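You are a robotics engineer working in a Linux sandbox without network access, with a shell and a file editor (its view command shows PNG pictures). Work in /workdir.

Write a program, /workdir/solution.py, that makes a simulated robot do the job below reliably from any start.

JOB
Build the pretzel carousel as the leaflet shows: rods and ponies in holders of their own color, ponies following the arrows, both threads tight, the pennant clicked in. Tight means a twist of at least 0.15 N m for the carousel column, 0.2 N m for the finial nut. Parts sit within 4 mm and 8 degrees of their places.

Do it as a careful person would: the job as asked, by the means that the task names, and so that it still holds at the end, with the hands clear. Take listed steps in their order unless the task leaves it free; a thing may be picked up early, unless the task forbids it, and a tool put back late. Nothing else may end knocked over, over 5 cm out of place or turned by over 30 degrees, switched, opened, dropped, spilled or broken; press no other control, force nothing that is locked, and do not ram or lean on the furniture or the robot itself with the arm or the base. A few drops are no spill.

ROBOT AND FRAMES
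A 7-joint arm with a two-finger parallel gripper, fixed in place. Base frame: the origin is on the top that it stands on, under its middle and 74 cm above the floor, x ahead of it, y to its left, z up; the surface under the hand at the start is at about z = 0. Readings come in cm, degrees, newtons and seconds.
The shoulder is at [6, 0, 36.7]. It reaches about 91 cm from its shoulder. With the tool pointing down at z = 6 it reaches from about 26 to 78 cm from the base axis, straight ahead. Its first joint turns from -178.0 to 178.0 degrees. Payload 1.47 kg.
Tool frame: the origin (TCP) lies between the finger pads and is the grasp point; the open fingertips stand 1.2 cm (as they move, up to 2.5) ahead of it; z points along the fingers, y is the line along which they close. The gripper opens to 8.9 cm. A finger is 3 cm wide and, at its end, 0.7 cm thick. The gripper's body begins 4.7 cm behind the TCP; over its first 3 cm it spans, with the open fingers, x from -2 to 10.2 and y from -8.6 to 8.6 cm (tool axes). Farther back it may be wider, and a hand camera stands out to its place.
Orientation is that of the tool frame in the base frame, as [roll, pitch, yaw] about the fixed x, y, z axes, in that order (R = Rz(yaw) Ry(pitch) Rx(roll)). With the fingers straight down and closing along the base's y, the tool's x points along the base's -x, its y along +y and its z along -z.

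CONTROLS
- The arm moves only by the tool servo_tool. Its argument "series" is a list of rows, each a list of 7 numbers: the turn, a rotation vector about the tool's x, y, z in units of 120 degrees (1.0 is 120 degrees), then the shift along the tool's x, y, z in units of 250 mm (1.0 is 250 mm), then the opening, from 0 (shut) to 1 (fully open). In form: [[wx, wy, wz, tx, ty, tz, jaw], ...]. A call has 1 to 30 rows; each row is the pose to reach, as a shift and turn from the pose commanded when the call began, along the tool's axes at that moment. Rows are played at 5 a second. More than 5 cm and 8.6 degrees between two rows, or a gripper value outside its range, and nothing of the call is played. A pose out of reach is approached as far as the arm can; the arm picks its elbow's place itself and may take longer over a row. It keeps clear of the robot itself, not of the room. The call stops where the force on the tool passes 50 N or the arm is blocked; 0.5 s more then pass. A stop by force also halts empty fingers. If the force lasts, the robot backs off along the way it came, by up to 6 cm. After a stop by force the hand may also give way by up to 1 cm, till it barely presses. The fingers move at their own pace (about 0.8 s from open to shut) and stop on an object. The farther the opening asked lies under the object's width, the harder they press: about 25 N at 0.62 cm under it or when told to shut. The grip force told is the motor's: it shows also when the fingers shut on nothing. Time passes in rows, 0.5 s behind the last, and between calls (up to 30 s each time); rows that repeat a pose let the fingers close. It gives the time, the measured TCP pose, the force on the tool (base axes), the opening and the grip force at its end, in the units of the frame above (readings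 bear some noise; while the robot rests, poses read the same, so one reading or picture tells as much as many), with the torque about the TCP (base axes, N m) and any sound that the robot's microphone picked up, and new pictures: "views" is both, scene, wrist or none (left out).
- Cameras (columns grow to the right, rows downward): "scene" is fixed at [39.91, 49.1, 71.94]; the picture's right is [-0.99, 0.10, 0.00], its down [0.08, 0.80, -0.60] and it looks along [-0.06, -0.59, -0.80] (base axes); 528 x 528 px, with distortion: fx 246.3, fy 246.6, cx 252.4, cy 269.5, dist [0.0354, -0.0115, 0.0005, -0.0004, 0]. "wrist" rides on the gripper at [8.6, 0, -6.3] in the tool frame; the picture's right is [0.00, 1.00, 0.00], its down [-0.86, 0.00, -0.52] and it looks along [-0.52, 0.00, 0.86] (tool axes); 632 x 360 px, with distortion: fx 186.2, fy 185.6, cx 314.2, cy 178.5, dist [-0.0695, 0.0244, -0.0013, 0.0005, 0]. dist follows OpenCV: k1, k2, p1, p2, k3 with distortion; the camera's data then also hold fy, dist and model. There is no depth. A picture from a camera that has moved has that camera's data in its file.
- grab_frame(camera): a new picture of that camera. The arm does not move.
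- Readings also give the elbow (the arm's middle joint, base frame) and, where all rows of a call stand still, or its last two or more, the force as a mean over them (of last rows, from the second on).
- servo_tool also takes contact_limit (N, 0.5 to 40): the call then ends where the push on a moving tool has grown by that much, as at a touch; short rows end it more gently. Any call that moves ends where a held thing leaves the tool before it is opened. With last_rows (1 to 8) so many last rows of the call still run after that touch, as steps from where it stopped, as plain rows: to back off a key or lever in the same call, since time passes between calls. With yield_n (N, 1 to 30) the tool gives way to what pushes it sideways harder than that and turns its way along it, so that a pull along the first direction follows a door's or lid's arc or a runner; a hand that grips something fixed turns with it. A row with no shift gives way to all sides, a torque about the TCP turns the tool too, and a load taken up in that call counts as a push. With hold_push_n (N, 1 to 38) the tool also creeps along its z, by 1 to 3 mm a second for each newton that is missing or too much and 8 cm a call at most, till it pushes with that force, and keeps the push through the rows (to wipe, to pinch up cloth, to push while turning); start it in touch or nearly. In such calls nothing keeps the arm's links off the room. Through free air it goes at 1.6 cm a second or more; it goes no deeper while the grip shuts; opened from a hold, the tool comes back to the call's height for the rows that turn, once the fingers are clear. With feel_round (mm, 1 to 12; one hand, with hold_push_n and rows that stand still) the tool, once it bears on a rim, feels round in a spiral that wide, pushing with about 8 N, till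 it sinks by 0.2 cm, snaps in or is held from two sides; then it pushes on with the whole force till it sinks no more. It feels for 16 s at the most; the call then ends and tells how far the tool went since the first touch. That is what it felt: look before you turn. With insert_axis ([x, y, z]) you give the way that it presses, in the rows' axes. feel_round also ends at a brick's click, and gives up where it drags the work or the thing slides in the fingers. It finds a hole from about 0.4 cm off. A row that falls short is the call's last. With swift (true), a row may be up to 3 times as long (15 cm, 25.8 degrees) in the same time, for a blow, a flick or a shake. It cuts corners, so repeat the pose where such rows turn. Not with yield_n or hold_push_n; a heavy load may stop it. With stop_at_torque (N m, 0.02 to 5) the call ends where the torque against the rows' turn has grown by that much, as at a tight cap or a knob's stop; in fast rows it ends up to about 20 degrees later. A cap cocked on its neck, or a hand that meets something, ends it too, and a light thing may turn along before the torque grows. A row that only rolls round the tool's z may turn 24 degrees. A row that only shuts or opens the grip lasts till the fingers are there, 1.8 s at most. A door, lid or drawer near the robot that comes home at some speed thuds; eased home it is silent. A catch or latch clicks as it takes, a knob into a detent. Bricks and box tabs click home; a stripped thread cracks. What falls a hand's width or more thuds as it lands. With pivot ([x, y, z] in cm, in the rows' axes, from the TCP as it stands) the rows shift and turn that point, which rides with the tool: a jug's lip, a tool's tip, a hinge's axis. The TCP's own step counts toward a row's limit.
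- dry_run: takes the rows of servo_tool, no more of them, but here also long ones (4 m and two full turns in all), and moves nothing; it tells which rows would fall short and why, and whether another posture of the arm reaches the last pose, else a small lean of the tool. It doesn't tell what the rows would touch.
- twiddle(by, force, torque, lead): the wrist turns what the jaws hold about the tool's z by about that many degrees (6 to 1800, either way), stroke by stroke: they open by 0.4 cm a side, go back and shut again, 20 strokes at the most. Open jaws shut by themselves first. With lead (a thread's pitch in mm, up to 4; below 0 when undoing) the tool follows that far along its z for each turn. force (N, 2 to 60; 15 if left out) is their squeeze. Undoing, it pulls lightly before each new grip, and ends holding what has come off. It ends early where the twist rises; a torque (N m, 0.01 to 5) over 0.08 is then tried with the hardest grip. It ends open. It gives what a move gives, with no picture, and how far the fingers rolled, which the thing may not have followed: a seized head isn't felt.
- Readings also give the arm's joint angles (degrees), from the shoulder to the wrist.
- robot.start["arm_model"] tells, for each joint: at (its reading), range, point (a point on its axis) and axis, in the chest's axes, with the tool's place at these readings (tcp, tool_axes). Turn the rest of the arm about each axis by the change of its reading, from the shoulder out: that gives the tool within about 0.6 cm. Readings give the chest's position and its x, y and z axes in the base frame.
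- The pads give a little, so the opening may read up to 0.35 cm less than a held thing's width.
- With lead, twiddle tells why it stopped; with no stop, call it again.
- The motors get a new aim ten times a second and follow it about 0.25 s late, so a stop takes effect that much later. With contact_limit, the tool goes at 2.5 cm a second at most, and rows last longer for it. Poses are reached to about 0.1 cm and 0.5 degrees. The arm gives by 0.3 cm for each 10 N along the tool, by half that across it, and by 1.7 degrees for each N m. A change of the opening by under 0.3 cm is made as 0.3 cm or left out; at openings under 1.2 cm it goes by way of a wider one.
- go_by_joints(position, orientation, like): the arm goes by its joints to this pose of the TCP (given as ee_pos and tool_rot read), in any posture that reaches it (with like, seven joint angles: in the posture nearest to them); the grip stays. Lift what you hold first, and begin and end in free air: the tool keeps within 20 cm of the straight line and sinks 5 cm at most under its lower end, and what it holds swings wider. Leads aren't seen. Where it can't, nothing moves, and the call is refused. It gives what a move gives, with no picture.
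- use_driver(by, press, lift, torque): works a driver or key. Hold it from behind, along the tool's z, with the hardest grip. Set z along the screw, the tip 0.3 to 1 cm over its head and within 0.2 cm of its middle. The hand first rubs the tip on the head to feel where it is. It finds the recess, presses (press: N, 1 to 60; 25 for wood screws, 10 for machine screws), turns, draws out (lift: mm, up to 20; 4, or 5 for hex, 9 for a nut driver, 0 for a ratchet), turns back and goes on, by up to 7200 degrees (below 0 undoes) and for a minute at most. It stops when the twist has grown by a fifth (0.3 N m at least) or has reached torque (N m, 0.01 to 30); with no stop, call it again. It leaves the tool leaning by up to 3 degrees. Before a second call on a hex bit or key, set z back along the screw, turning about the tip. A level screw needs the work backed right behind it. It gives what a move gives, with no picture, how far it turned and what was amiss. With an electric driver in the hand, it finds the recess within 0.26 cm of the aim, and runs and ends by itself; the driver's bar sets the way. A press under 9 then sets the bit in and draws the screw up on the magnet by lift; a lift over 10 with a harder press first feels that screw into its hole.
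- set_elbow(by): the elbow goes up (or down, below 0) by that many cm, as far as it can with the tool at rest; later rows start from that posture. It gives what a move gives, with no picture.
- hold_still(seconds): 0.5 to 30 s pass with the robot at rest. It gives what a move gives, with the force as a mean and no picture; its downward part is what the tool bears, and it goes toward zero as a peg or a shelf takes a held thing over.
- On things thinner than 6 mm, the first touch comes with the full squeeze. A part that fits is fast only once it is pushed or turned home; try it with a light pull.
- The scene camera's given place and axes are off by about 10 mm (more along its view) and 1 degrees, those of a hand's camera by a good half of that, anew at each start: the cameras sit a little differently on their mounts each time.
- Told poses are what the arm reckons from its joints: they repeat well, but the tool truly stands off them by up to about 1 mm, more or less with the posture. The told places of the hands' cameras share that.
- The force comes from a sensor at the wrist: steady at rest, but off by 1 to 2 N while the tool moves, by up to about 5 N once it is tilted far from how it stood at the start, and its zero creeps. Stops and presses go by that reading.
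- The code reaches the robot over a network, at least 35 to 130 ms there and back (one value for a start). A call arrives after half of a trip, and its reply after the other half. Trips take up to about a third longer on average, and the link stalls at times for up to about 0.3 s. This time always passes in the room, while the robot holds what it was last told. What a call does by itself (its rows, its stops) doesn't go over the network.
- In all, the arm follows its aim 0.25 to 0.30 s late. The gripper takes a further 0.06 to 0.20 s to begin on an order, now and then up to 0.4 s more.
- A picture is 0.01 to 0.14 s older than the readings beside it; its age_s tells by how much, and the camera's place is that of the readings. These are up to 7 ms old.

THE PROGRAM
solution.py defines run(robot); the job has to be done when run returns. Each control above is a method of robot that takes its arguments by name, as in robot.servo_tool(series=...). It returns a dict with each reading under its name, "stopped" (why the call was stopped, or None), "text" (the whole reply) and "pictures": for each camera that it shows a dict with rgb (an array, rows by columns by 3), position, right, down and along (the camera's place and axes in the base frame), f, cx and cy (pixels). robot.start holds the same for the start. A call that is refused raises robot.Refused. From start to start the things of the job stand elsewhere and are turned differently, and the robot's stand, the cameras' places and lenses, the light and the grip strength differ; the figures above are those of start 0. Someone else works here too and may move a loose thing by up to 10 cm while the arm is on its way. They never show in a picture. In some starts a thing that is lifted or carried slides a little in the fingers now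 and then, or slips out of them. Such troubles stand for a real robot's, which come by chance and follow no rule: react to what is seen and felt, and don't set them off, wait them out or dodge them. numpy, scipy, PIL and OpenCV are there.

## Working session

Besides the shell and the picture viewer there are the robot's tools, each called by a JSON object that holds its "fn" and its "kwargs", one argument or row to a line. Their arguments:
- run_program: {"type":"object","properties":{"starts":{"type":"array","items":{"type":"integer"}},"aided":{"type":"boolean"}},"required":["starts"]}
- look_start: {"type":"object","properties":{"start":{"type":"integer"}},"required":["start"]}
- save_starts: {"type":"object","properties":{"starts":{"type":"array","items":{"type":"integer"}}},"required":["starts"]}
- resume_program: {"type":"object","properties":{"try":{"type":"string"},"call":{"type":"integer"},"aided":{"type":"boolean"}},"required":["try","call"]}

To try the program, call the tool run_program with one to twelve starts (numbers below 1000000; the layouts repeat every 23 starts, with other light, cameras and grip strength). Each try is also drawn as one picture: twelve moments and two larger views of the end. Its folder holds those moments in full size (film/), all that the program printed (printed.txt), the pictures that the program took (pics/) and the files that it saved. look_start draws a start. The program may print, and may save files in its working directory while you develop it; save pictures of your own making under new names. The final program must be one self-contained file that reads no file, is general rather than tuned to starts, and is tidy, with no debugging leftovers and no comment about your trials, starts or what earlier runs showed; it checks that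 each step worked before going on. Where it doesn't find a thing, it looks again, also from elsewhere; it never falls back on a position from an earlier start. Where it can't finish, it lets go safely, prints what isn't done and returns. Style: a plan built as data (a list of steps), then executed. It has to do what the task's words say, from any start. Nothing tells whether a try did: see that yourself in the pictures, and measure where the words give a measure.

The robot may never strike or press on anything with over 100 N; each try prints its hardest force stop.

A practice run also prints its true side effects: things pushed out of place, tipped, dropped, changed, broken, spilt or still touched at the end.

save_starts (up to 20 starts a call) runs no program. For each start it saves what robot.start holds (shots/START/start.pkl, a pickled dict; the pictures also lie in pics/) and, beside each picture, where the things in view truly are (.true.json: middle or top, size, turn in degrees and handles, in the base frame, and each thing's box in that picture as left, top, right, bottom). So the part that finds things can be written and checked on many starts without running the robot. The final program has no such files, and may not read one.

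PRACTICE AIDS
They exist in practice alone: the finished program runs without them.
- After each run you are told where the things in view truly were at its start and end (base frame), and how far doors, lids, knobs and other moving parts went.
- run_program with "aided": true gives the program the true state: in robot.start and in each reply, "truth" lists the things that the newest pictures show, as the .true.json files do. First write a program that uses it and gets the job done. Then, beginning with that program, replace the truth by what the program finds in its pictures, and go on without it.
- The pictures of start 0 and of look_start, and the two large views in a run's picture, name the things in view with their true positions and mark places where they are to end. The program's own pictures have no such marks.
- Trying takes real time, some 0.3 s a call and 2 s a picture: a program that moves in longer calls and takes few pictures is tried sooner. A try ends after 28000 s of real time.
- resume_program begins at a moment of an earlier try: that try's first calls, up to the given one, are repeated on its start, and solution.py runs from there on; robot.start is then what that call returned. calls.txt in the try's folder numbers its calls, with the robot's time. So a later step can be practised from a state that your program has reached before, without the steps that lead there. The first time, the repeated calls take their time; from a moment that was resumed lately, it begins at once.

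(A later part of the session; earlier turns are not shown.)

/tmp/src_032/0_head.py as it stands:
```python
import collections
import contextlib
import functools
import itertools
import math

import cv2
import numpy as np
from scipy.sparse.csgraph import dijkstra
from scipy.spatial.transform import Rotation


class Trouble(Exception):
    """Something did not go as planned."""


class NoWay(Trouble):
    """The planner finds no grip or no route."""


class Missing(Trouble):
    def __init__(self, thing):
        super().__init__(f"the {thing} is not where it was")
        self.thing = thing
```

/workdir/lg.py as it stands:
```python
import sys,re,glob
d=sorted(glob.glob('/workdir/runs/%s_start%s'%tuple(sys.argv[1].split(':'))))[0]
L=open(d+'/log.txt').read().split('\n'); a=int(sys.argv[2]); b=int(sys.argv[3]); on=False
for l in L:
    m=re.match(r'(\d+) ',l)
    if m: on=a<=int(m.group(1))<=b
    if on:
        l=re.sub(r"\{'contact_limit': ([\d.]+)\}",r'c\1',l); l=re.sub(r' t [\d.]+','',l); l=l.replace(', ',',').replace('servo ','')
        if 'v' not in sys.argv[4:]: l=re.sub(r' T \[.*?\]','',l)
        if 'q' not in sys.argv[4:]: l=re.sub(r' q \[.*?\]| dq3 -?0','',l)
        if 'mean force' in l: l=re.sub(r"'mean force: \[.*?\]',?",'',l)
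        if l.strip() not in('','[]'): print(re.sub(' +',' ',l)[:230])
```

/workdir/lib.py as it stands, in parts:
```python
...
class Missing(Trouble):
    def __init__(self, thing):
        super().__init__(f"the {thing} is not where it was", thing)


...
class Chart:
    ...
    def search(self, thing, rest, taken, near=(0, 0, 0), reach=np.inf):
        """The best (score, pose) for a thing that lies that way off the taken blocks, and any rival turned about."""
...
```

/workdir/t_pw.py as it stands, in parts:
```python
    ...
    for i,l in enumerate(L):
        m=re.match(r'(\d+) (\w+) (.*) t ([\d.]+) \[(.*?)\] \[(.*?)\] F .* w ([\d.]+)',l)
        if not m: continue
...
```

```bash
cd /workdir && cat > ep.py <<'E'
import sys,re,glob
# ep.py run:start [from to] : drops, locates, shuts, troubles
d=sorted(glob.glob('/workdir/runs/%s_start%s'%tuple(sys.argv[1].split(':'))))[0]
a,b=(int(x) for x in sys.argv[2:4]) if len(sys.argv)>3 else (0,1e9)
L=open(d+'/log.txt').read().split('\n'); n=0; w=9; prev=''; fit=''; pic=''; last=''
def sq(l): return re.sub(' +',' ',l).replace(', ',',').replace('[ ','[').strip()
for i,l in enumerate(L):
    m=re.match(r'(\d+) ',l)
    if m: n=int(m[1])
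    out=None
    if ' pic ' in l: pic=l.split()[-1]
    if l.startswith('   fit'): fit=sq(l)
    m=re.search(r' w ([\d.]+) ',l)
    if m:
        w2=float(m[1])
        if 'n1 d0.00' in l and w2<w-.5 and 'c4' in prev.replace("{'contact_limit': ",'c'): out='  shut %.1f>%.1f at %s %s'%(w,w2,*[sq(x) for x in re.findall(r'\[.*?\]',l)[:2]])
        w=w2; prev=l
    if l.startswith('   locate'):
        m=re.match(r'\s+locate (.*?) (\d+) conv (.*?) tilt (\d+)(?: \| at (\[.*?\]) err \[(.*?)\] tilt (\d+))?',l)
        out='  loc %s n%s %s t%s'%m.groups()[:4]+(' true %s t%s e%.1f'%(sq(m[5]),m[7],sum(float(x)**2 for x in m[6].split())**.5) if m[5] else ''); out=out.replace(' pony','')
    if l.startswith('##') and 'make room' not in l:
        out=sq(re.sub(r'\[\d+s\]','',l[3:])).split(': ',1)[-1][:60]+('  DONE' if 'done:' in l else '')
        if 'not where' in l and L[i-1].startswith('   fit'): out+=' < '+pic+' '+' '.join(re.findall(r'n\d+ m[\d.]+',fit))
    if out and a<=n<=b and out!=last: print(n,out); last=out
E
python3 ep.py 038:14 | cut -c1-110
```

```text
30 prepared
41   shut 2.0>0.8 at [23.36,-31.04,6.7] [-179.8,15.0,39.3]
45 DROP purple pony [34.6 -21.8 15.4]
48 the held thing left the tool
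55   loc purple n3 0.75 t90 true [40.6,-15.0,0.4] t90 e0.1
64   shut 6.5>4.8 at [41.55,-15.14,3.1] [-179.9,-9.7,169.8]
64 the purple pony is not where it was
74   loc purple n3 0.75 t90 true [40.4,-15.6,0.4] t90 e0.1
83   shut 6.5>5.3 at [40.76,-15.62,2.62] [-179.9,-0.1,163.3]
104   shut 6.4>5.2 at [29.82,40.86,2.74] [-179.9,-44.9,77.3]
106 the purple pony is not where it was
114   loc purple n3 0.74 t90 true [30.6,42.3,0.4] t90 e0.1
123   shut 6.5>5.2 at [30.5,41.42,2.77] [179.8,-45.0,84.0]
125 the purple pony is not where it was
133   loc purple n3 0.78 t90 true [31.0,42.8,0.4] t90 e0.1
142   shut 6.5>5.2 at [30.91,41.83,2.73] [-180.0,-45.2,83.3]
147 the arm was stopped on its way: the held thing left the tool
154   loc purple n3 0.48 t101 true [56.8,-35.5,0.7] t90 e0.3
161   loc purple n6 0.71 t88 true [56.8,-35.5,0.7] t90 e0.5
161 no grip serves for the purple pony
170   shut 6.5>5.3 at [29.71,-26.0,5.47] [-179.9,15.2,-50.9]
183 seat the purple pony  DONE
191   shut 6.5>5.3 at [19.25,-26.77,5.48] [-179.9,14.9,-51.7]
200 DROP yellow pony [26.4 13.9 5.5]
203 the held thing left the tool
211   loc yellow n3 0.68 t6 true [26.8,14.1,5.6] t6 e0.1
217   loc yellow n6 0.75 t6 true [26.8,14.1,5.6] t6 e0.1
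218 seat the yellow pony  DONE
226   shut 6.5>5.3 at [25.91,-21.38,5.46] [-180.0,14.8,-51.9]
233 DROP yellow pony [49.9 8.3 17.1]
236 the held thing left the tool
243   loc yellow n3 0.75 t74 true [44.9,6.8,1.3] t75 e0.0
251   shut 5.4>4.3 at [46.93,7.02,3.44] [-164.1,-1.0,138.2]
263   loc yellow n3 0.81 t90 true [33.8,40.3,0.4] t90 e0.1
272   shut 6.5>4.8 at [33.41,39.42,2.9] [-179.8,-45.4,60.8]
272 the yellow pony is not where it was
282   loc yellow n3 0.81 t90 true [33.6,40.9,0.4] t90 e0.1
291   shut 6.4>5.1 at [33.08,40.05,2.79] [-179.8,19.9,-120.8]
293 the yellow pony is not where it was
301   loc yellow n3 0.76 t89 true [33.7,41.0,0.4] t90 e0.1
310   shut 6.5>4.9 at [33.54,40.31,3.11] [179.4,18.7,-109.9]
310 the yellow pony is not where it was
320   loc yellow n3 0.79 t90 true [33.3,41.2,0.4] t90 e0.1
329   shut 6.5>4.8 at [33.08,40.29,2.87] [-180.0,-45.2,74.6]
329 the yellow pony is not where it was
339   loc yellow n3 0.76 t89 true [32.4,41.6,0.4] t90 e0.1
348   shut 6.5>5.2 at [32.11,40.72,2.7] [-179.2,-44.1,72.3]
350 the yellow pony is not where it was
358   loc yellow n3 0.74 t90 true [33.9,31.1,0.4] t90 e0.1
367   shut 6.4>4.8 at [33.46,30.28,3.01] [179.6,-44.7,57.7]
367 the yellow pony is not where it was
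377   loc yellow n3 0.75 t89 true [34.2,31.1,0.4] t90 e0.0
386   shut 6.4>5.2 at [33.76,30.39,2.77] [178.9,14.0,-122.1]
388 the yellow pony is not where it was
396   loc yellow n3 0.70 t89 true [34.0,31.5,0.4] t90 e0.1
404   shut 6.5>4.8 at [33.52,30.8,3.08] [178.6,19.4,-125.4]
404 the yellow pony is not where it was
415   loc yellow n3 0.76 t90 true [34.2,31.3,0.4] t90 e0.0
424   shut 6.5>5.3 at [15.41,-22.1,5.44] [-179.8,15.1,-51.3]
427 the blue pony is not where it was
434   loc blue n3 0.73 t108 true [19.5,-23.1,2.0] t107 e0.1
442   shut 3.2>2.0 at [17.36,-24.0,5.01] [170.0,17.6,28.8]
446 DROP blue pony [35.1 -30.2 5.3]
449 the held thing left the tool
457   loc blue n3 0.74 t90 true [35.2,-29.5,0.4] t90 e0.1
465   shut 6.5>5.3 at [35.5,-28.87,2.97] [179.9,14.8,-112.4]
485   shut 6.5>4.9 at [32.53,-34.96,2.78] [-179.7,-45.0,-73.6]
485 the blue pony is not where it was
495   loc blue n3 0.76 t90 true [33.0,-36.1,0.4] t90 e0.1
504   shut 6.5>4.8 at [32.86,-35.14,2.86] [-179.8,-45.2,-75.8]
504 the blue pony is not where it was
514   loc blue n3 0.79 t90 true [33.9,-36.0,0.4] t90 e0.1
522   shut 6.5>5.2 at [33.85,-35.11,2.71] [-179.9,14.9,102.9]
524 the blue pony is not where it was
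531   loc blue n3 0.78 t90 true [34.3,-36.4,0.4] t90 e0.1
540   shut 6.5>5.2 at [33.78,-35.64,2.77] [-180.0,-45.1,-52.9]
554 seat the blue pony  DONE
562   shut 2.0>0.8 at [22.3,-16.34,6.7] [179.9,15.1,-141.2]
591 seat the blue pony  DONE
591 no grip serves for the purple pony
591 seat the purple pony  DONE
591 seat the yellow pony  DONE
591 end real 924s cpu 192s mem 334
```

```bash
cd /workdir && python3 lg.py 038:14 58 65 | cut -c1-150; python3 lg.py 038:14 270 272 | cut -c1-150;  python3 lg.py 038:14 289 293 | cut -c1-150; for s in 7 8 9; do python3 ep.py 038:$s | grep -v "^[0-9]* no grip" | cut -c1-100 | grep -A3 DROP | grep -v "held thing left\|^--\|not where"; done
```

```text
58 go_by dq 1 [42.73,-15.35,10.97] [-180.0,-9.9,171.3] F [0.2,-0.5,0.1] w 6.53
59 pic p018
 fit purple pony n88 m0.76 [-0.01 0.07 -0.03] [ 0. 0. -0.7] | err [0.08 0.06] z0 0.4/0.0 tilt 90 dyaw 0.4
60 c7.0 n3 d4.70 dq3 -8 [41.96,-15.16,6.31] [180.0,-10.0,170.6] F [0.2,-0.4,0.3] w 6.53
61 pic p019
 fit purple pony n85 m0.71 [-0.05 0.04 0.01] [ 0. -0. -0.8] | err [0.02 0.05] z0 0.4/0.0 tilt 90 dyaw -0.4
62 c7.0 n2 d2.51 dq3 -4 [41.44,-15.06,3.84] [-180.0,-10.1,169.6] F [0.2,-0.4,0.3] w 6.53
63 c4.0 n4 d1.00 dq3 -2 [41.49,-15.14,2.86] [-180.0,-10.1,169.6] F [0.6,-0.3,0.2] w 6.53
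64 n1 d0.00 [41.55,-15.14,3.1] [-179.9,-9.7,169.8] F [0.6,0.5,1.9] w 4.79
 ['stopped in row 1: the held thing left the tool']
## seat the purple pony: the purple pony is not where it was [113s]
65 n1 d0.00 [41.57,-15.16,3.02] [-179.9,-9.7,169.8] F [0.1,-0.3,0.3] w 6.49
270 c7.0 n2 d2.50 dq3 -1 [33.33,39.38,3.76] [-179.9,-45.1,60.9] F [0.0,-0.7,0.1] w 6.49
271 c4.0 n4 d1.00 [33.31,39.44,2.76] [-179.9,-45.1,60.9] F [0.0,-0.4,0.2] w 6.49
272 n1 d0.00 [33.41,39.42,2.9] [-179.8,-45.4,60.8] F [0.1,-0.7,0.6] w 4.83
 ['stopped in row 1: the held thing left the tool']
## seat the yellow pony: the yellow pony is not where it was [433s]
289 c7.0 n2 d2.50 dq3 5 [33.05,40.09,3.79] [180.0,19.9,-120.8] F [0.1,-0.2,0.5] w 6.49
290 c4.0 n4 d1.00 dq3 2 [33.05,40.04,2.71] [180.0,19.9,-120.8] F [0.0,-0.4,0.5] w 6.43
291 n1 d0.00 [33.08,40.05,2.79] [-179.8,19.9,-120.8] F [-0.1,-0.6,2.0] w 5.13
292 n2 d1.00 dq3 -2 [32.99,40.12,3.73] [-179.9,19.9,-120.8] F [0.0,-0.8,0.6] w 4.9
 ['stopped in row 2: the held thing left the tool']
293 n13 d14.39 dq3 -29 [33.03,40.07,18.15] [-179.9,19.9,-120.7] F [-0.3,-0.4,0.4] w 4.9
## seat the yellow pony: the yellow pony is not where it was [460s]
37 DROP blue pony [34.8 1.8 5.3]
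49   loc blue n3 0.67 t1 true [34.8,1.9,4.0] t0 e0.2
55   loc blue n6 0.67 t1 true [34.8,1.9,4.0] t0 e0.1
228 DROP blue pony [27.7 -28.3 15.5]
238   loc blue n3 0.80 t90 true [23.9,-24.7,0.4] t90 e0.1
246   shut 6.5>5.3 at [29.6,4.63,5.44] [-180.0,15.1,-25.9]
248 DROP yellow pony [29.4 4.7 9.4]
260   loc yellow n3 0.53 t62 true [27.4,1.2,3.6] t63 e0.1
268   loc yellow n6 0.56 t65 true [27.4,1.2,3.6] t63 e0.1
318 DROP purple pony [39.2 1.1 19.1]
328   loc purple n3 0.74 t90 true [50.4,-10.9,0.4] t90 e0.0
337   shut 6.5>4.9 at [49.37,-10.78,2.78] [-179.7,-45.0,-3.2]
632 DROP purple pony [21.2 -40.2 11.4]
643   loc purple n3 0.72 t90 true [13.1,-51.9,0.4] t90 e0.0
652   shut 6.5>4.9 at [14.09,-51.58,2.9] [-179.7,-44.9,-156.5]
40 DROP blue pony [51.7 24.2 16.3]
50   loc blue n3 0.85 t90 true [52.4,16.5,0.4] t90 e0.0
58   shut 6.4>4.9 at [51.88,16.26,3.12] [-179.8,30.1,-157.5]
109 DROP yellow pony [44.1 30.1 9.6]
120   loc yellow n3 0.75 t17 true [44.7,29.9,6.1] t16 e0.1
209 DROP purple pony [67.2 32. 15.6]
221   loc purple n3 0.76 t49 true [65.9,31.9,3.6] t48 e0.2
229   shut 2.0>0.8 at [65.34,31.7,5.65] [179.7,-4.0,12.3]
461 DROP yellow pony [77. 28.1 14. ]
473   loc yellow n3 0.78 t10 true [77.4,28.5,4.1] t13 e0.1
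481   shut 2.0>0.8 at [77.07,28.76,6.87] [-173.5,22.2,-165.3]
512 DROP purple pony [44.5 17.2 8. ]
523   loc purple n3 0.75 t81 true [43.6,20.2,4.6] t82 e0.1
531   shut 3.2>2.0 at [44.22,16.54,6.46] [-179.9,-9.0,97.4]
96 DROP yellow pony [31.4 -35.8 7.2]
107   loc yellow n3 0.49 t57 true [23.3,-28.6,1.8] t72 e0.1
117   loc yellow n6 0.71 t71 true [23.3,-28.6,1.8] t72 e0.1
130 DROP purple pony [21.1 -40.5 16.5]
140   loc purple n3 0.56 t4 true [20.8,-40.4,3.0] t4 e0.1
149   loc purple n6 0.70 t3 true [20.8,-40.4,3.0] t4 e0.1
183 DROP purple pony [26.6 -44. 15.1]
193   loc purple n3 0.77 t71 true [21.7,-40.9,1.2] t71 e0.2
201   shut 6.5>5.3 at [0.87,-37.65,5.58] [179.9,22.1,-88.5]
203 DROP blue pony [1. -37.5 12.8]
215   loc blue n3 0.74 t86 true [3.7,-33.6,1.0] t88 e0.1
223   shut 6.5>5.2 at [4.85,-33.19,3.21] [163.8,-3.9,-7.0]
419 DROP blue pony [9.5 -37.3 12.2]
431   loc blue n3 0.86 t89 true [5.5,-40.7,1.4] t90 e0.1
439   shut 3.2>2.0 at [2.7,-48.64,4.85] [-171.6,-14.3,-104.0]
469 DROP yellow pony [36.9 -22. 9.2]
481   loc yellow n3 0.51 t109 true [36.0,-24.8,4.6] t80 e1.1
488   loc yellow n6 0.41 t131 true [36.0,-24.8,4.6] t80 e2.9
```

```bash
cd /workdir && ls && wc -l src/* && cat mk.sh && cat src/0_head* src/f_shapes*
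```

```text
__pycache__
c1.py
c2.py
cal007.pkl
ctx.py
dev.py
devrun.py
dv.py
e1.py
ed.py
ep.py
fake.py
geo.py
hand.pkl
hand2.pkl
held032.pkl
lg.py
lib.py
m2.py
m3.py
m4.py
m5.py
m6.py
m7.py
m8.py
m9.py
meas.py
mk.sh
mont.py
mounts024.pkl
ov.py
pics
runs
shots
sol_dev.py
sol_drop.py
solution.py
src
start0
t_cal.py
t_col.py
t_find.py
t_flat.py
t_g.py
t_gr.py
t_hand.py
t_hand2.py
t_held.py
t_ik.py
t_job.py
t_loc0.py
t_map.py
t_moved.py
t_ov.py
t_plan.py
t_pw.py
t_scene.py
t_self.py
t_self2.py
t_slide.py
t_stock.py
t_survey.py
t_why.py
t_x.py
t_y.py
v
x_grip.py
xl.py
    31 src/0_head.py
   158 src/a_kin.py
   153 src/b_solids.py
   104 src/c_view.py
    93 src/d_body.py
    52 src/e_table.py
   224 src/f_shapes.py
   225 src/g_fit.py
   127 src/h_search.py
   125 src/i_motion.py
    72 src/j_arm.py
    52 src/k_mover.py
   244 src/l_eyes.py
   239 src/m_plan.py
   234 src/n_hands.py
    59 src/p_kit.py
   179 src/q_job.py
  2371 total
cat src/0_head.py src/[a-y]_*.py > lib.py
import collections
import contextlib
import dataclasses
import functools
import itertools
import math
import operator

import cv2
import numpy as np
from scipy.sparse.csgraph import dijkstra
from scipy.spatial.transform import Rotation


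class Trouble(Exception):
    """Something did not go as planned; 'thing' is what has to be looked for because of it."""

    def __init__(self, message, thing=None):
        super().__init__(message)
        self.thing = thing


class NoWay(Trouble):
    """The planner finds no grip or no route."""


class Missing(Trouble):
    def __init__(self, thing):
        super().__init__(f"the {thing} is not where it was", thing)


# ---------------------------------------------------------------- the kit's shapes (cm, z up from each part's foot)

ROUND = tuple(range(0, 360, 15))
LEANS = (-45, -30, -15, 0, 15, 30, 45)
EDGEWISE = frame(R=rot("x", 90))

# 'swivel' is the yaw by which the shutting fingers turn the thing.
Grip = collections.namedtuple("Grip", "pose width opening cost swivel", defaults=(0.0, 0.0))
Rest = collections.namedtuple("Rest", "pose grips")


def pinches(point, width, sides, leans=LEANS, best=0, cost=0.0, short=0.0):
    """Grips round a vertical through the point, with the fingers' lowest corner at the point's height."""
    grips = []
    for side, lean in itertools.product(sides, leans):
        corner = 1.2 * np.clip(lean / 35, -1, 1)
        offset = polar(short * np.sign(lean), side, (1.5 - abs(corner)) * abs(math.sin(math.radians(lean))))
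        pose = hand_pose(point + offset, side, lean) @ frame((-corner, 0, -tip_reach(width)))
        grips.append(Grip(pose, width, round(width + 1.2, 1), cost + (abs(lean - best) / 30) ** 2))
    return grips


def snatches(contacts, width, closing, angles, asides=(0,), cost=0.0):
    """Rough grips from all round the y axis of the turn 'closing', with the fingertips just past the points of contact."""
    grips = []
    for angle, flip, depth, aside in itertools.product(angles, (0, 180), (0, 0.25, 0.9), asides):
        R = closing @ rot("y", angle) @ rot("z", flip)
        P = np.array(contacts) @ R
        place = (P[:, 0].mean() + aside, P[:, 1].mean(), P[:, 2].max() + depth - tip_reach(width))
        grips.append(Grip(frame(R @ place, R), width, round(width + 1.2, 1), cost + abs(aside) + 0.5 / (depth + 0.25)))
    return grips


def rest(grips, pose=np.eye(4)):
    """A way to lie on the table; the grips are given as it lies there."""
    return Rest(pose, [grip._replace(pose=inv(pose) @ grip.pose) for grip in grips])


def on_its_side(height, tilt=90.0):
    return frame((0, 0, height), rot("y", tilt))


class Shape:
    """solids give the outline, blocks the bulk, spots the colours seen from afar and body those seen from close by;
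    turns are the yaws that leave it the same. The jaws shut by 'squeeze' under its width: a little for what is brittle.
    The rough grips serve to pick it up however it has fallen."""

    def __init__(self, solids, blocks, spots, turns=(0,), rests=None, squeeze=FULL_OPENING, body=None, rough=()):
        self.solids, self.blocks, self.turns, self.squeeze = solids, blocks, turns, squeeze
        self.spots, self.body = ([(colour, np.array(P, float)) for colour, P in groups] for groups in (spots, body or spots))
        self.rests = rests or {"upright": rest([])}
        self.rough = rough or [grip for way in self.rests.values() for grip in way.grips]
        self.balls = blocks.balls()


def stack(*tiers):
    return sum((cylinder(*tier) for tier in tiers), Blocks())


def on_axis(*heights):
    return [(0, 0, z) for z in heights]


BASE_TOP = 2.6
SLOTS = [flat(0, 0, 60 * k) @ flat(7.44, 0, 90, BASE_TOP) for k in range(6)]
CUPS = [flat(0, 0, 60 * k + 30) @ flat(4.01, 0, 0, BASE_TOP) for k in range(6)]
ARROWS = [flat(0, 0, 60 * k + 30) @ flat(7.85, 0, 90, BASE_TOP) for k in range(6)]
POCKET = rectangle(1.05, 0.39)[::-1]
SLOT_RIM = [(x, y, 1.2) for x in (-0.9, 0, 0.9) for y in (-0.55, 0.55)]
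CUP_RIM = ring(0.9, 1.6, 6)

BASE = Shape(
    [Lathe([(9.2, 0), (9.2, BASE_TOP), (0, BASE_TOP)], pitch=0.8)]
    + [Prism(outline, 0, 1.2, T) for T in SLOTS for outline in (rectangle(1.41, 0.75), POCKET)]
    + [Lathe([(1.075, 0), (1.075, 1.62), (0.8, 1.62), (0.55, 0)], T) for T in CUPS],
    stack((9.2, 0, BASE_TOP), (0.4, BASE_TOP, 3.9))
    + sum((box(-1.41, 1.41, -0.75, 0.75, 0, 1.2, T) for T in SLOTS), Blocks())
    + sum((cylinder(1.075, 0, 1.62, T) for T in CUPS), Blocks()),
    [("brown", np.r_[ring(1.8, BASE_TOP, 6), ring(6.3, BASE_TOP, 6, 30), ring(8.5, BASE_TOP, 12, 15)]),
     ("paint", np.concatenate([apply(T, SLOT_RIM[::5]) for T in SLOTS])),
     ("candy", np.concatenate([apply(T, CUP_RIM[::3]) for T in CUPS]))],
    turns=range(0, 360, 60),
    rests={"upright": rest(pinches((0, 0, 2.8), 0.8, ROUND))})

COLUMN = Shape(
    [Lathe([(0, 0), (1.47, 0), (1.47, 1.6), (1.12, 1.6), (1.12, 7.8), (0.8, 7.8), (0.8, 14), (0.39, 14),
            (0.39, 17.1), (0, 17.1)])],
    stack((1.47, 0, 1.6), (1.12, 1.6, 7.8), (0.8, 7.8, 14), (0.39, 14, 17.1)),
    [("brass", [(0, y, 0.8) for y in (-0.8, 0, 0.8)]), ("candy", [(0, y, z) for y in (-0.6, 0.6) for z in (2.5, 4, 5.5, 7)]),
     ("white", on_axis(9, 10.5, 12, 13.3))],
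    turns=ROUND,
    rests={"lying": rest([grip for along, width, cost in ((6, 2.2, 0), (3.6, 2.2, 1), (9.5, 1.6, 2))
                          for grip in pinches((along, 0, 0.25), width, (0, 180), cost=cost)], on_its_side(1.47, 93)),
           "upright": rest(pinches((0, 0, 11.3), 1.6, ROUND) + pinches((0, 0, 5.2), 2.2, ROUND, (-45, 45), cost=0.5))})

GUIDE_HOLES = ring(4, 0, 6, 30)

GUIDE = Shape(
    [Lathe([(0.85, 0), (5.5, 0), (5.5, 0.5), (1.39, 0.5), (1.39, 2), (0.85, 2), (0.85, 0)])]
    + [Lathe([(2, 0.5), (0.95, 0.5), (0.95, 0), (2, 0)], frame(p)) for p in GUIDE_HOLES],
    stack((5.5, 0, 0.5), (1.39, 0.5, 2)),
    [("brass", np.r_[ring(2.2, 0.5, 6), ring(4.4, 0.5, 6), ring(4.9, 0.5, 12, 15)]), ("table", GUIDE_HOLES)],
    turns=range(0, 360, 60),
    rests={"upright": rest(pinches((0, 0, 0.7), 2.7, ROUND, (-45, -36, -25, 25, 36, 45), best=-10))})

ROD = Shape(
    [Lathe([(0, 0), (0.55, 0), (0.55, 3.0), (0.72, 3.3), (0.72, 11.7)], pitch=0.5),
     Lathe([polar(0.72, a)[:2] + (0, 11.68) for a in (-15, 10, 30, 50, 70, 90)], pitch=0.15)],
    stack((0.55, 0, 3.2), (0.72, 3.2, 11.85), (0.45, 11.85, 12.25)),
    [("own", on_axis(4.5, 6.5, 8.5, 10, 11.5))],
    turns=ROUND,
    rests={"upright": rest(pinches((0, 0, 10.3), 1.4, ROUND, best=8)),
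           "lying": rest([grip for along, height, cost in ((10.5, 0.15, 0), (10.5, 0.45, 1), (8.5, 0.15, 3), (6, 0.15, 5))
                          for grip in pinches((along, 0, height), 1.4, (0, 180), cost=cost)], on_its_side(0.72))},
    squeeze=0.38,
    body=[("own", on_axis(3.8, 5.5, 7, 8.5, 10, 11.9)), ("baked", on_axis(0.5, 1.5, 2.6))])

PONY_PROFILE = [
    (-2.32, 3.19), (-2.09, 3.73), (-1.86, 3.68), (-1.87, 2.93), (-2.19, 2.23), (-2.21, 1.53), (-1.88, 1.53), (-1.75, 2.22),
    (-1.15, 2.89), (-0.32, 2.89), (-0.32, 1.5), (-1, 1.39), (-1, 0), (1, 0), (1, 1.39), (0.32, 1.5), (0.32, 2.88),
    (1.09, 2.87), (1.41, 2.1), (1.3, 1.48), (1.59, 1.47), (1.84, 2.09), (1.63, 2.82), (2.12, 2.8), (2.41, 2.27),
    (2.61, 2.32), (2.45, 3.04), (1.74, 3.54), (1.81, 4.64), (2.31, 4.42), (2.63, 4.52), (2.64, 4.77), (1.94, 5.65),
    (1.85, 5.99), (1.54, 5.69), (0.98, 5.41), (0.36, 4.4), (-0.8, 4.3), (-1.29, 4.34), (-1.6, 4.17), (-2.15, 4.23),
    (-2.61, 3.74), (-2.68, 2.9)]
SADDLE = [(-0.82, 4.3), (-0.8, 3.42), (-0.24, 3.21), (0.31, 3.42), (0.35, 4.4)]


def lying_pony(side):
    """The rest on one of its flanks; the fingers take it from nose to tail, the best way leaning toward its back."""
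    grips = [grip for up, leans, cost in ((3.8, (-20, -15, -10, 10, 15, 20), 0), (3.3, (-45, -30, 0, 30, 45), 1))
             for height in (0.12, 0.4)
             for grip in pinches((0, side * up, height), 5.3, (90, 270), leans, cost=cost + 4 * height)]
    return rest(grips, frame((0, 0, 0.4), rot("x", -90 * side)))


PONY = Shape(
    [Prism(PONY_PROFILE, -0.4, 0.4, EDGEWISE, faces=(1, -1))]
    + [Prism(SADDLE, 0.4 * face, 0.4 * face, EDGEWISE, faces=(face,)) for face in (1, -1)],
    box(-1.0, 1.0, -0.35, 0.35, 0, 1.4) + box(-0.32, 0.32, -0.35, 0.35, 1.4, 2.85) + box(-2.6, 2.6, -0.4, 0.4, 2.85, 4.2)
    + box(0.8, 2.3, -0.4, 0.4, 4.2, 5.6) + cylinder(0.2, 4.2, 6.0),
    [("own", [(-1.4, 0, 3.6), (0.8, 0, 3.5), (1.25, 0, 4.2), (1.5, 0, 5.1)])],
    rests={"upright": rest(pinches((0, 0, 1.9), 5.3, (90, 270), LEANS + (-38, -22, 22, 38))
                           + pinches((0, 0, 1.4), 5.3, (90, 270), LEANS + (-38, -22, 22, 38), cost=0.8)
                           + pinches((0, 0, 1.9), 5.3, (90, 270), (-45, -38, 12, 15, 18, 30, 38), cost=2.0, short=0.6)
                           + pinches((0, 0, 1.9), 5.3, (90, 270), (12,), cost=3.0, short=1.2)
                           + pinches((-0.2, 0, 2.9), 0.8, (0, 180), cost=1.5)),
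           "on its left": lying_pony(1), "on its right": lying_pony(-1)},
    squeeze=0.45,
    body=[("own", [(-2.35, 0, 3.7), (-1.4, 0, 3.6), (0.8, 0, 3.5), (1.25, 0, 4.2), (1.5, 0, 5.2), (2.3, 0, 4.75),
                   (-1.95, 0, 2.1), (1.6, 0, 2.1)]), ("brass", [(0, 0, 2.2), (-0.65, 0, 0.5), (0.65, 0, 0.5)])],
    rough=snatches([(2.65, 0, 4.7), (2.65, 0, 4.6), (-2.65, 0, 3.4), (-2.65, 0, 2.5)], 5.3, rot("z", 90), ROUND, (0, 0.4, -0.4))
    + snatches([(-2.3, 0, 0), (-0.5, 0, 4.3)], 4.3, rot("x", 90), (-15, 0, 15, 165, 180, 195), cost=1.0)
    + snatches([(1, 0, -1.1), (-1, 0, 0.5)], 2.0, rot("z", 90), (75, 90, 105, 255, 270, 285), cost=1.0)
    + snatches([(-0.8, 0, 3.6), (0.4, 0, 4.2), (0.4, 0, 3.0)], 0.8, np.eye(3), ROUND))

CANOPY = Shape(
    [Lathe([(9.1, 0), (9.2, 0), (9.2, 1.6), (4.8, 3.9), (1.28, 4.6), (1.28, 5.8), (0.45, 5.8), (0.45, 4.6)], pitch=0.4)],
    stack((9.2, 0, 1.6), (8.2, 1.6, 2.5), (6.5, 2.5, 3.4), (4.8, 3.4, 4.1), (2.6, 4.1, 4.55), (1.28, 4.55, 5.8)),
    [("candy", np.r_[ring(3.2, 4.2, 7), ring(6, 3.3, 11)]), ("candy", ring(8.3, 2.1, 17)), ("pink", ring(7, 2.8, 21)),
     ("brass", ring(0.8, 5.8, 4))],
    turns=ROUND,
    rests={"upright": rest(pinches((0, 0, 4.72), 2.55, ROUND, best=-10))})

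NUT = Shape(
    [Lathe([(0, 0), (1.38, 0), (1.38, 1.37), (0.8, 1.75), (0.8, 2.7), (0.46, 2.7), (0.3, 2.4)], pitch=0.2)],
    stack((1.38, 0, 1.4), (0.8, 1.4, 2.7)),
    [("brass", ring(0.85, 1.2, 6))],
    turns=ROUND,
    rests={"upright": rest(pinches((0, 0, 0.2), 2.7, ROUND)),
           "lying": rest(pinches((2.1, 0, 0.12), 2.7, (0, 180), (-45, 45)), on_its_side(1.38))})

PENNANT = Shape(
    [Lathe([(0, 0), (0.27, 0), (0.27, 4.45), (0, 4.45)], pitch=0.2),
     Prism([(0.27, 2.15), (3.5, 3.0), (0.27, 4.2)], -0.17, 0.17, EDGEWISE, 0.2, (1, -1))],
    cylinder(0.27, 0, 4.45) + box(0.3, 1.7, -0.15, 0.15, 2.45, 3.8) + box(1.7, 3.1, -0.15, 0.15, 2.8, 3.3),
    [("green", [(0.6, 0, 2.6), (0.6, 0, 3.7), (1.6, 0, 3.1), (2.6, 0, 3.05)])],
    rests={"upright": rest([grip._replace(opening=opening, swivel=swivel)
                            for size, opening in ((0, 2.2), (35, 2.4), (35, 3.4), (55, 3.0), (55, 3.8), (55, 4.6))
                            for swivel in {size, -size}
                            for grip in pinches((0, 0, 2.0), 0.6, (swivel, swivel + 180), LEANS + (-38, 38), cost=size / 12)]),
           **{name: rest(pinches((1.62, 3.0 * side, 0.1), 3.7, (90, 270)), frame((0, 0, 0.27), rot("x", -90 * side)))
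              for name, side in (("on its left", 1), ("on its right", -1))}})

PENNANT_PUSHES = [grip._replace(opening=0) for grip in pinches((0, 0, 4.9), 0, ROUND, (-15, 0, 15))]

SOCKETS = [flat(0, 7.6 - 3.8 * k, 0, 1.2) for k in range(6)]
PENNANT_SOCKET = flat(0, 11.8, 0, 1.27)
PENNANT_SAG = frame(R=rot("y", 7))

RACK = Shape(
    [Prism([(-2.4, -13.25), (2.4, -13.25), (2.4, 13.75), (-2.4, 13.75)], 0, 1.2, pitch=0.6, faces=(1, -1))],
    box(-2.4, 2.4, -13.25, 13.75, 0, 1.2) + cylinder(0.7, 1.2, 2.3, flat(0, 11.8))
    + sum((cylinder(1.05, 0, 1.8, T) for T in SOCKETS), Blocks()),
    [("wood", [(x, y, 1.2) for x in (-1.7, 1.7) for y in np.linspace(-12.3, 12.8, 9)]),
     ("wood", [(-1.3, 12.8, 1.2), (0, 13.1, 1.2), (1.3, 12.8, 1.2)])])

STALLS = [flat(x, y, 0, 1.0) for x in (-4.3, 4.3) for y in (-6, 0, 6)]

TRAY = Shape(
    [Prism(rectangle(7.77, 8.42), 0, 0.9, pitch=0.6, faces=(1, -1))]
    + [Prism(outline, -0.1, 0.91, T) for T in STALLS for outline in (rectangle(1.34, 0.68), POCKET)],
    box(-7.8, 7.8, -8.5, 8.5, 0, 0.95) + sum((box(-1.4, 1.4, -0.72, 0.72, 0, 0.95, T) for T in STALLS), Blocks()),
    [("wood", [(x, y, 1) for x in (-7, -3.5, 0, 3.5, 7) for y in (-7.7, -3, 3, 7.7)])],
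    turns=(0, 180))

PEG_BLOCK = Shape(
    [Prism(rectangle(3.2, 3.2), 0, 1.2, faces=(1, -1))],
    box(-3.2, 3.2, -3.2, 3.2, 0, 1.2) + cylinder(0.4, 1.2, 2.4),
    [("wood", [(x, y, 1.2) for x in (-2.4, 0, 2.4) for y in (-2.4, 0, 2.4) if x or y])],
    turns=range(0, 360, 90))

SHEET = frame(R=rot("x", 61))

LEAFLET = Shape(
    [Prism([(-21, 0), (21, 0), (21, 30.4), (-21, 30.4)], -0.1, 0, SHEET, 1.5, (1, -1))],
    box(-21, 21, 0, 30.4, -0.6, 0, SHEET) + box(-21, 21, 1, 19.3, 0, 0.5) + box(-14, 14, 0, 24, -8, 0, SHEET),
    [("white", apply(SHEET, [(x, y, 0) for x in np.linspace(-20, 20, 9) for y in rows])) for rows in ((1.2,), (9, 18, 28))]
    + [("white", apply(SHEET, [(x, y, 0) for y in (1.2, 4, 7)])) for x in (-20, 20)]
    + [("table", [(x, -1.2, 0) for x in np.linspace(-20, 20, 9)]), ("inside", [(-12, 15, 0), (12, 15, 0)])])

SLIM = (ROD, COLUMN, PENNANT)
CARRIERS = (BASE, RACK, TRAY, PEG_BLOCK)
```

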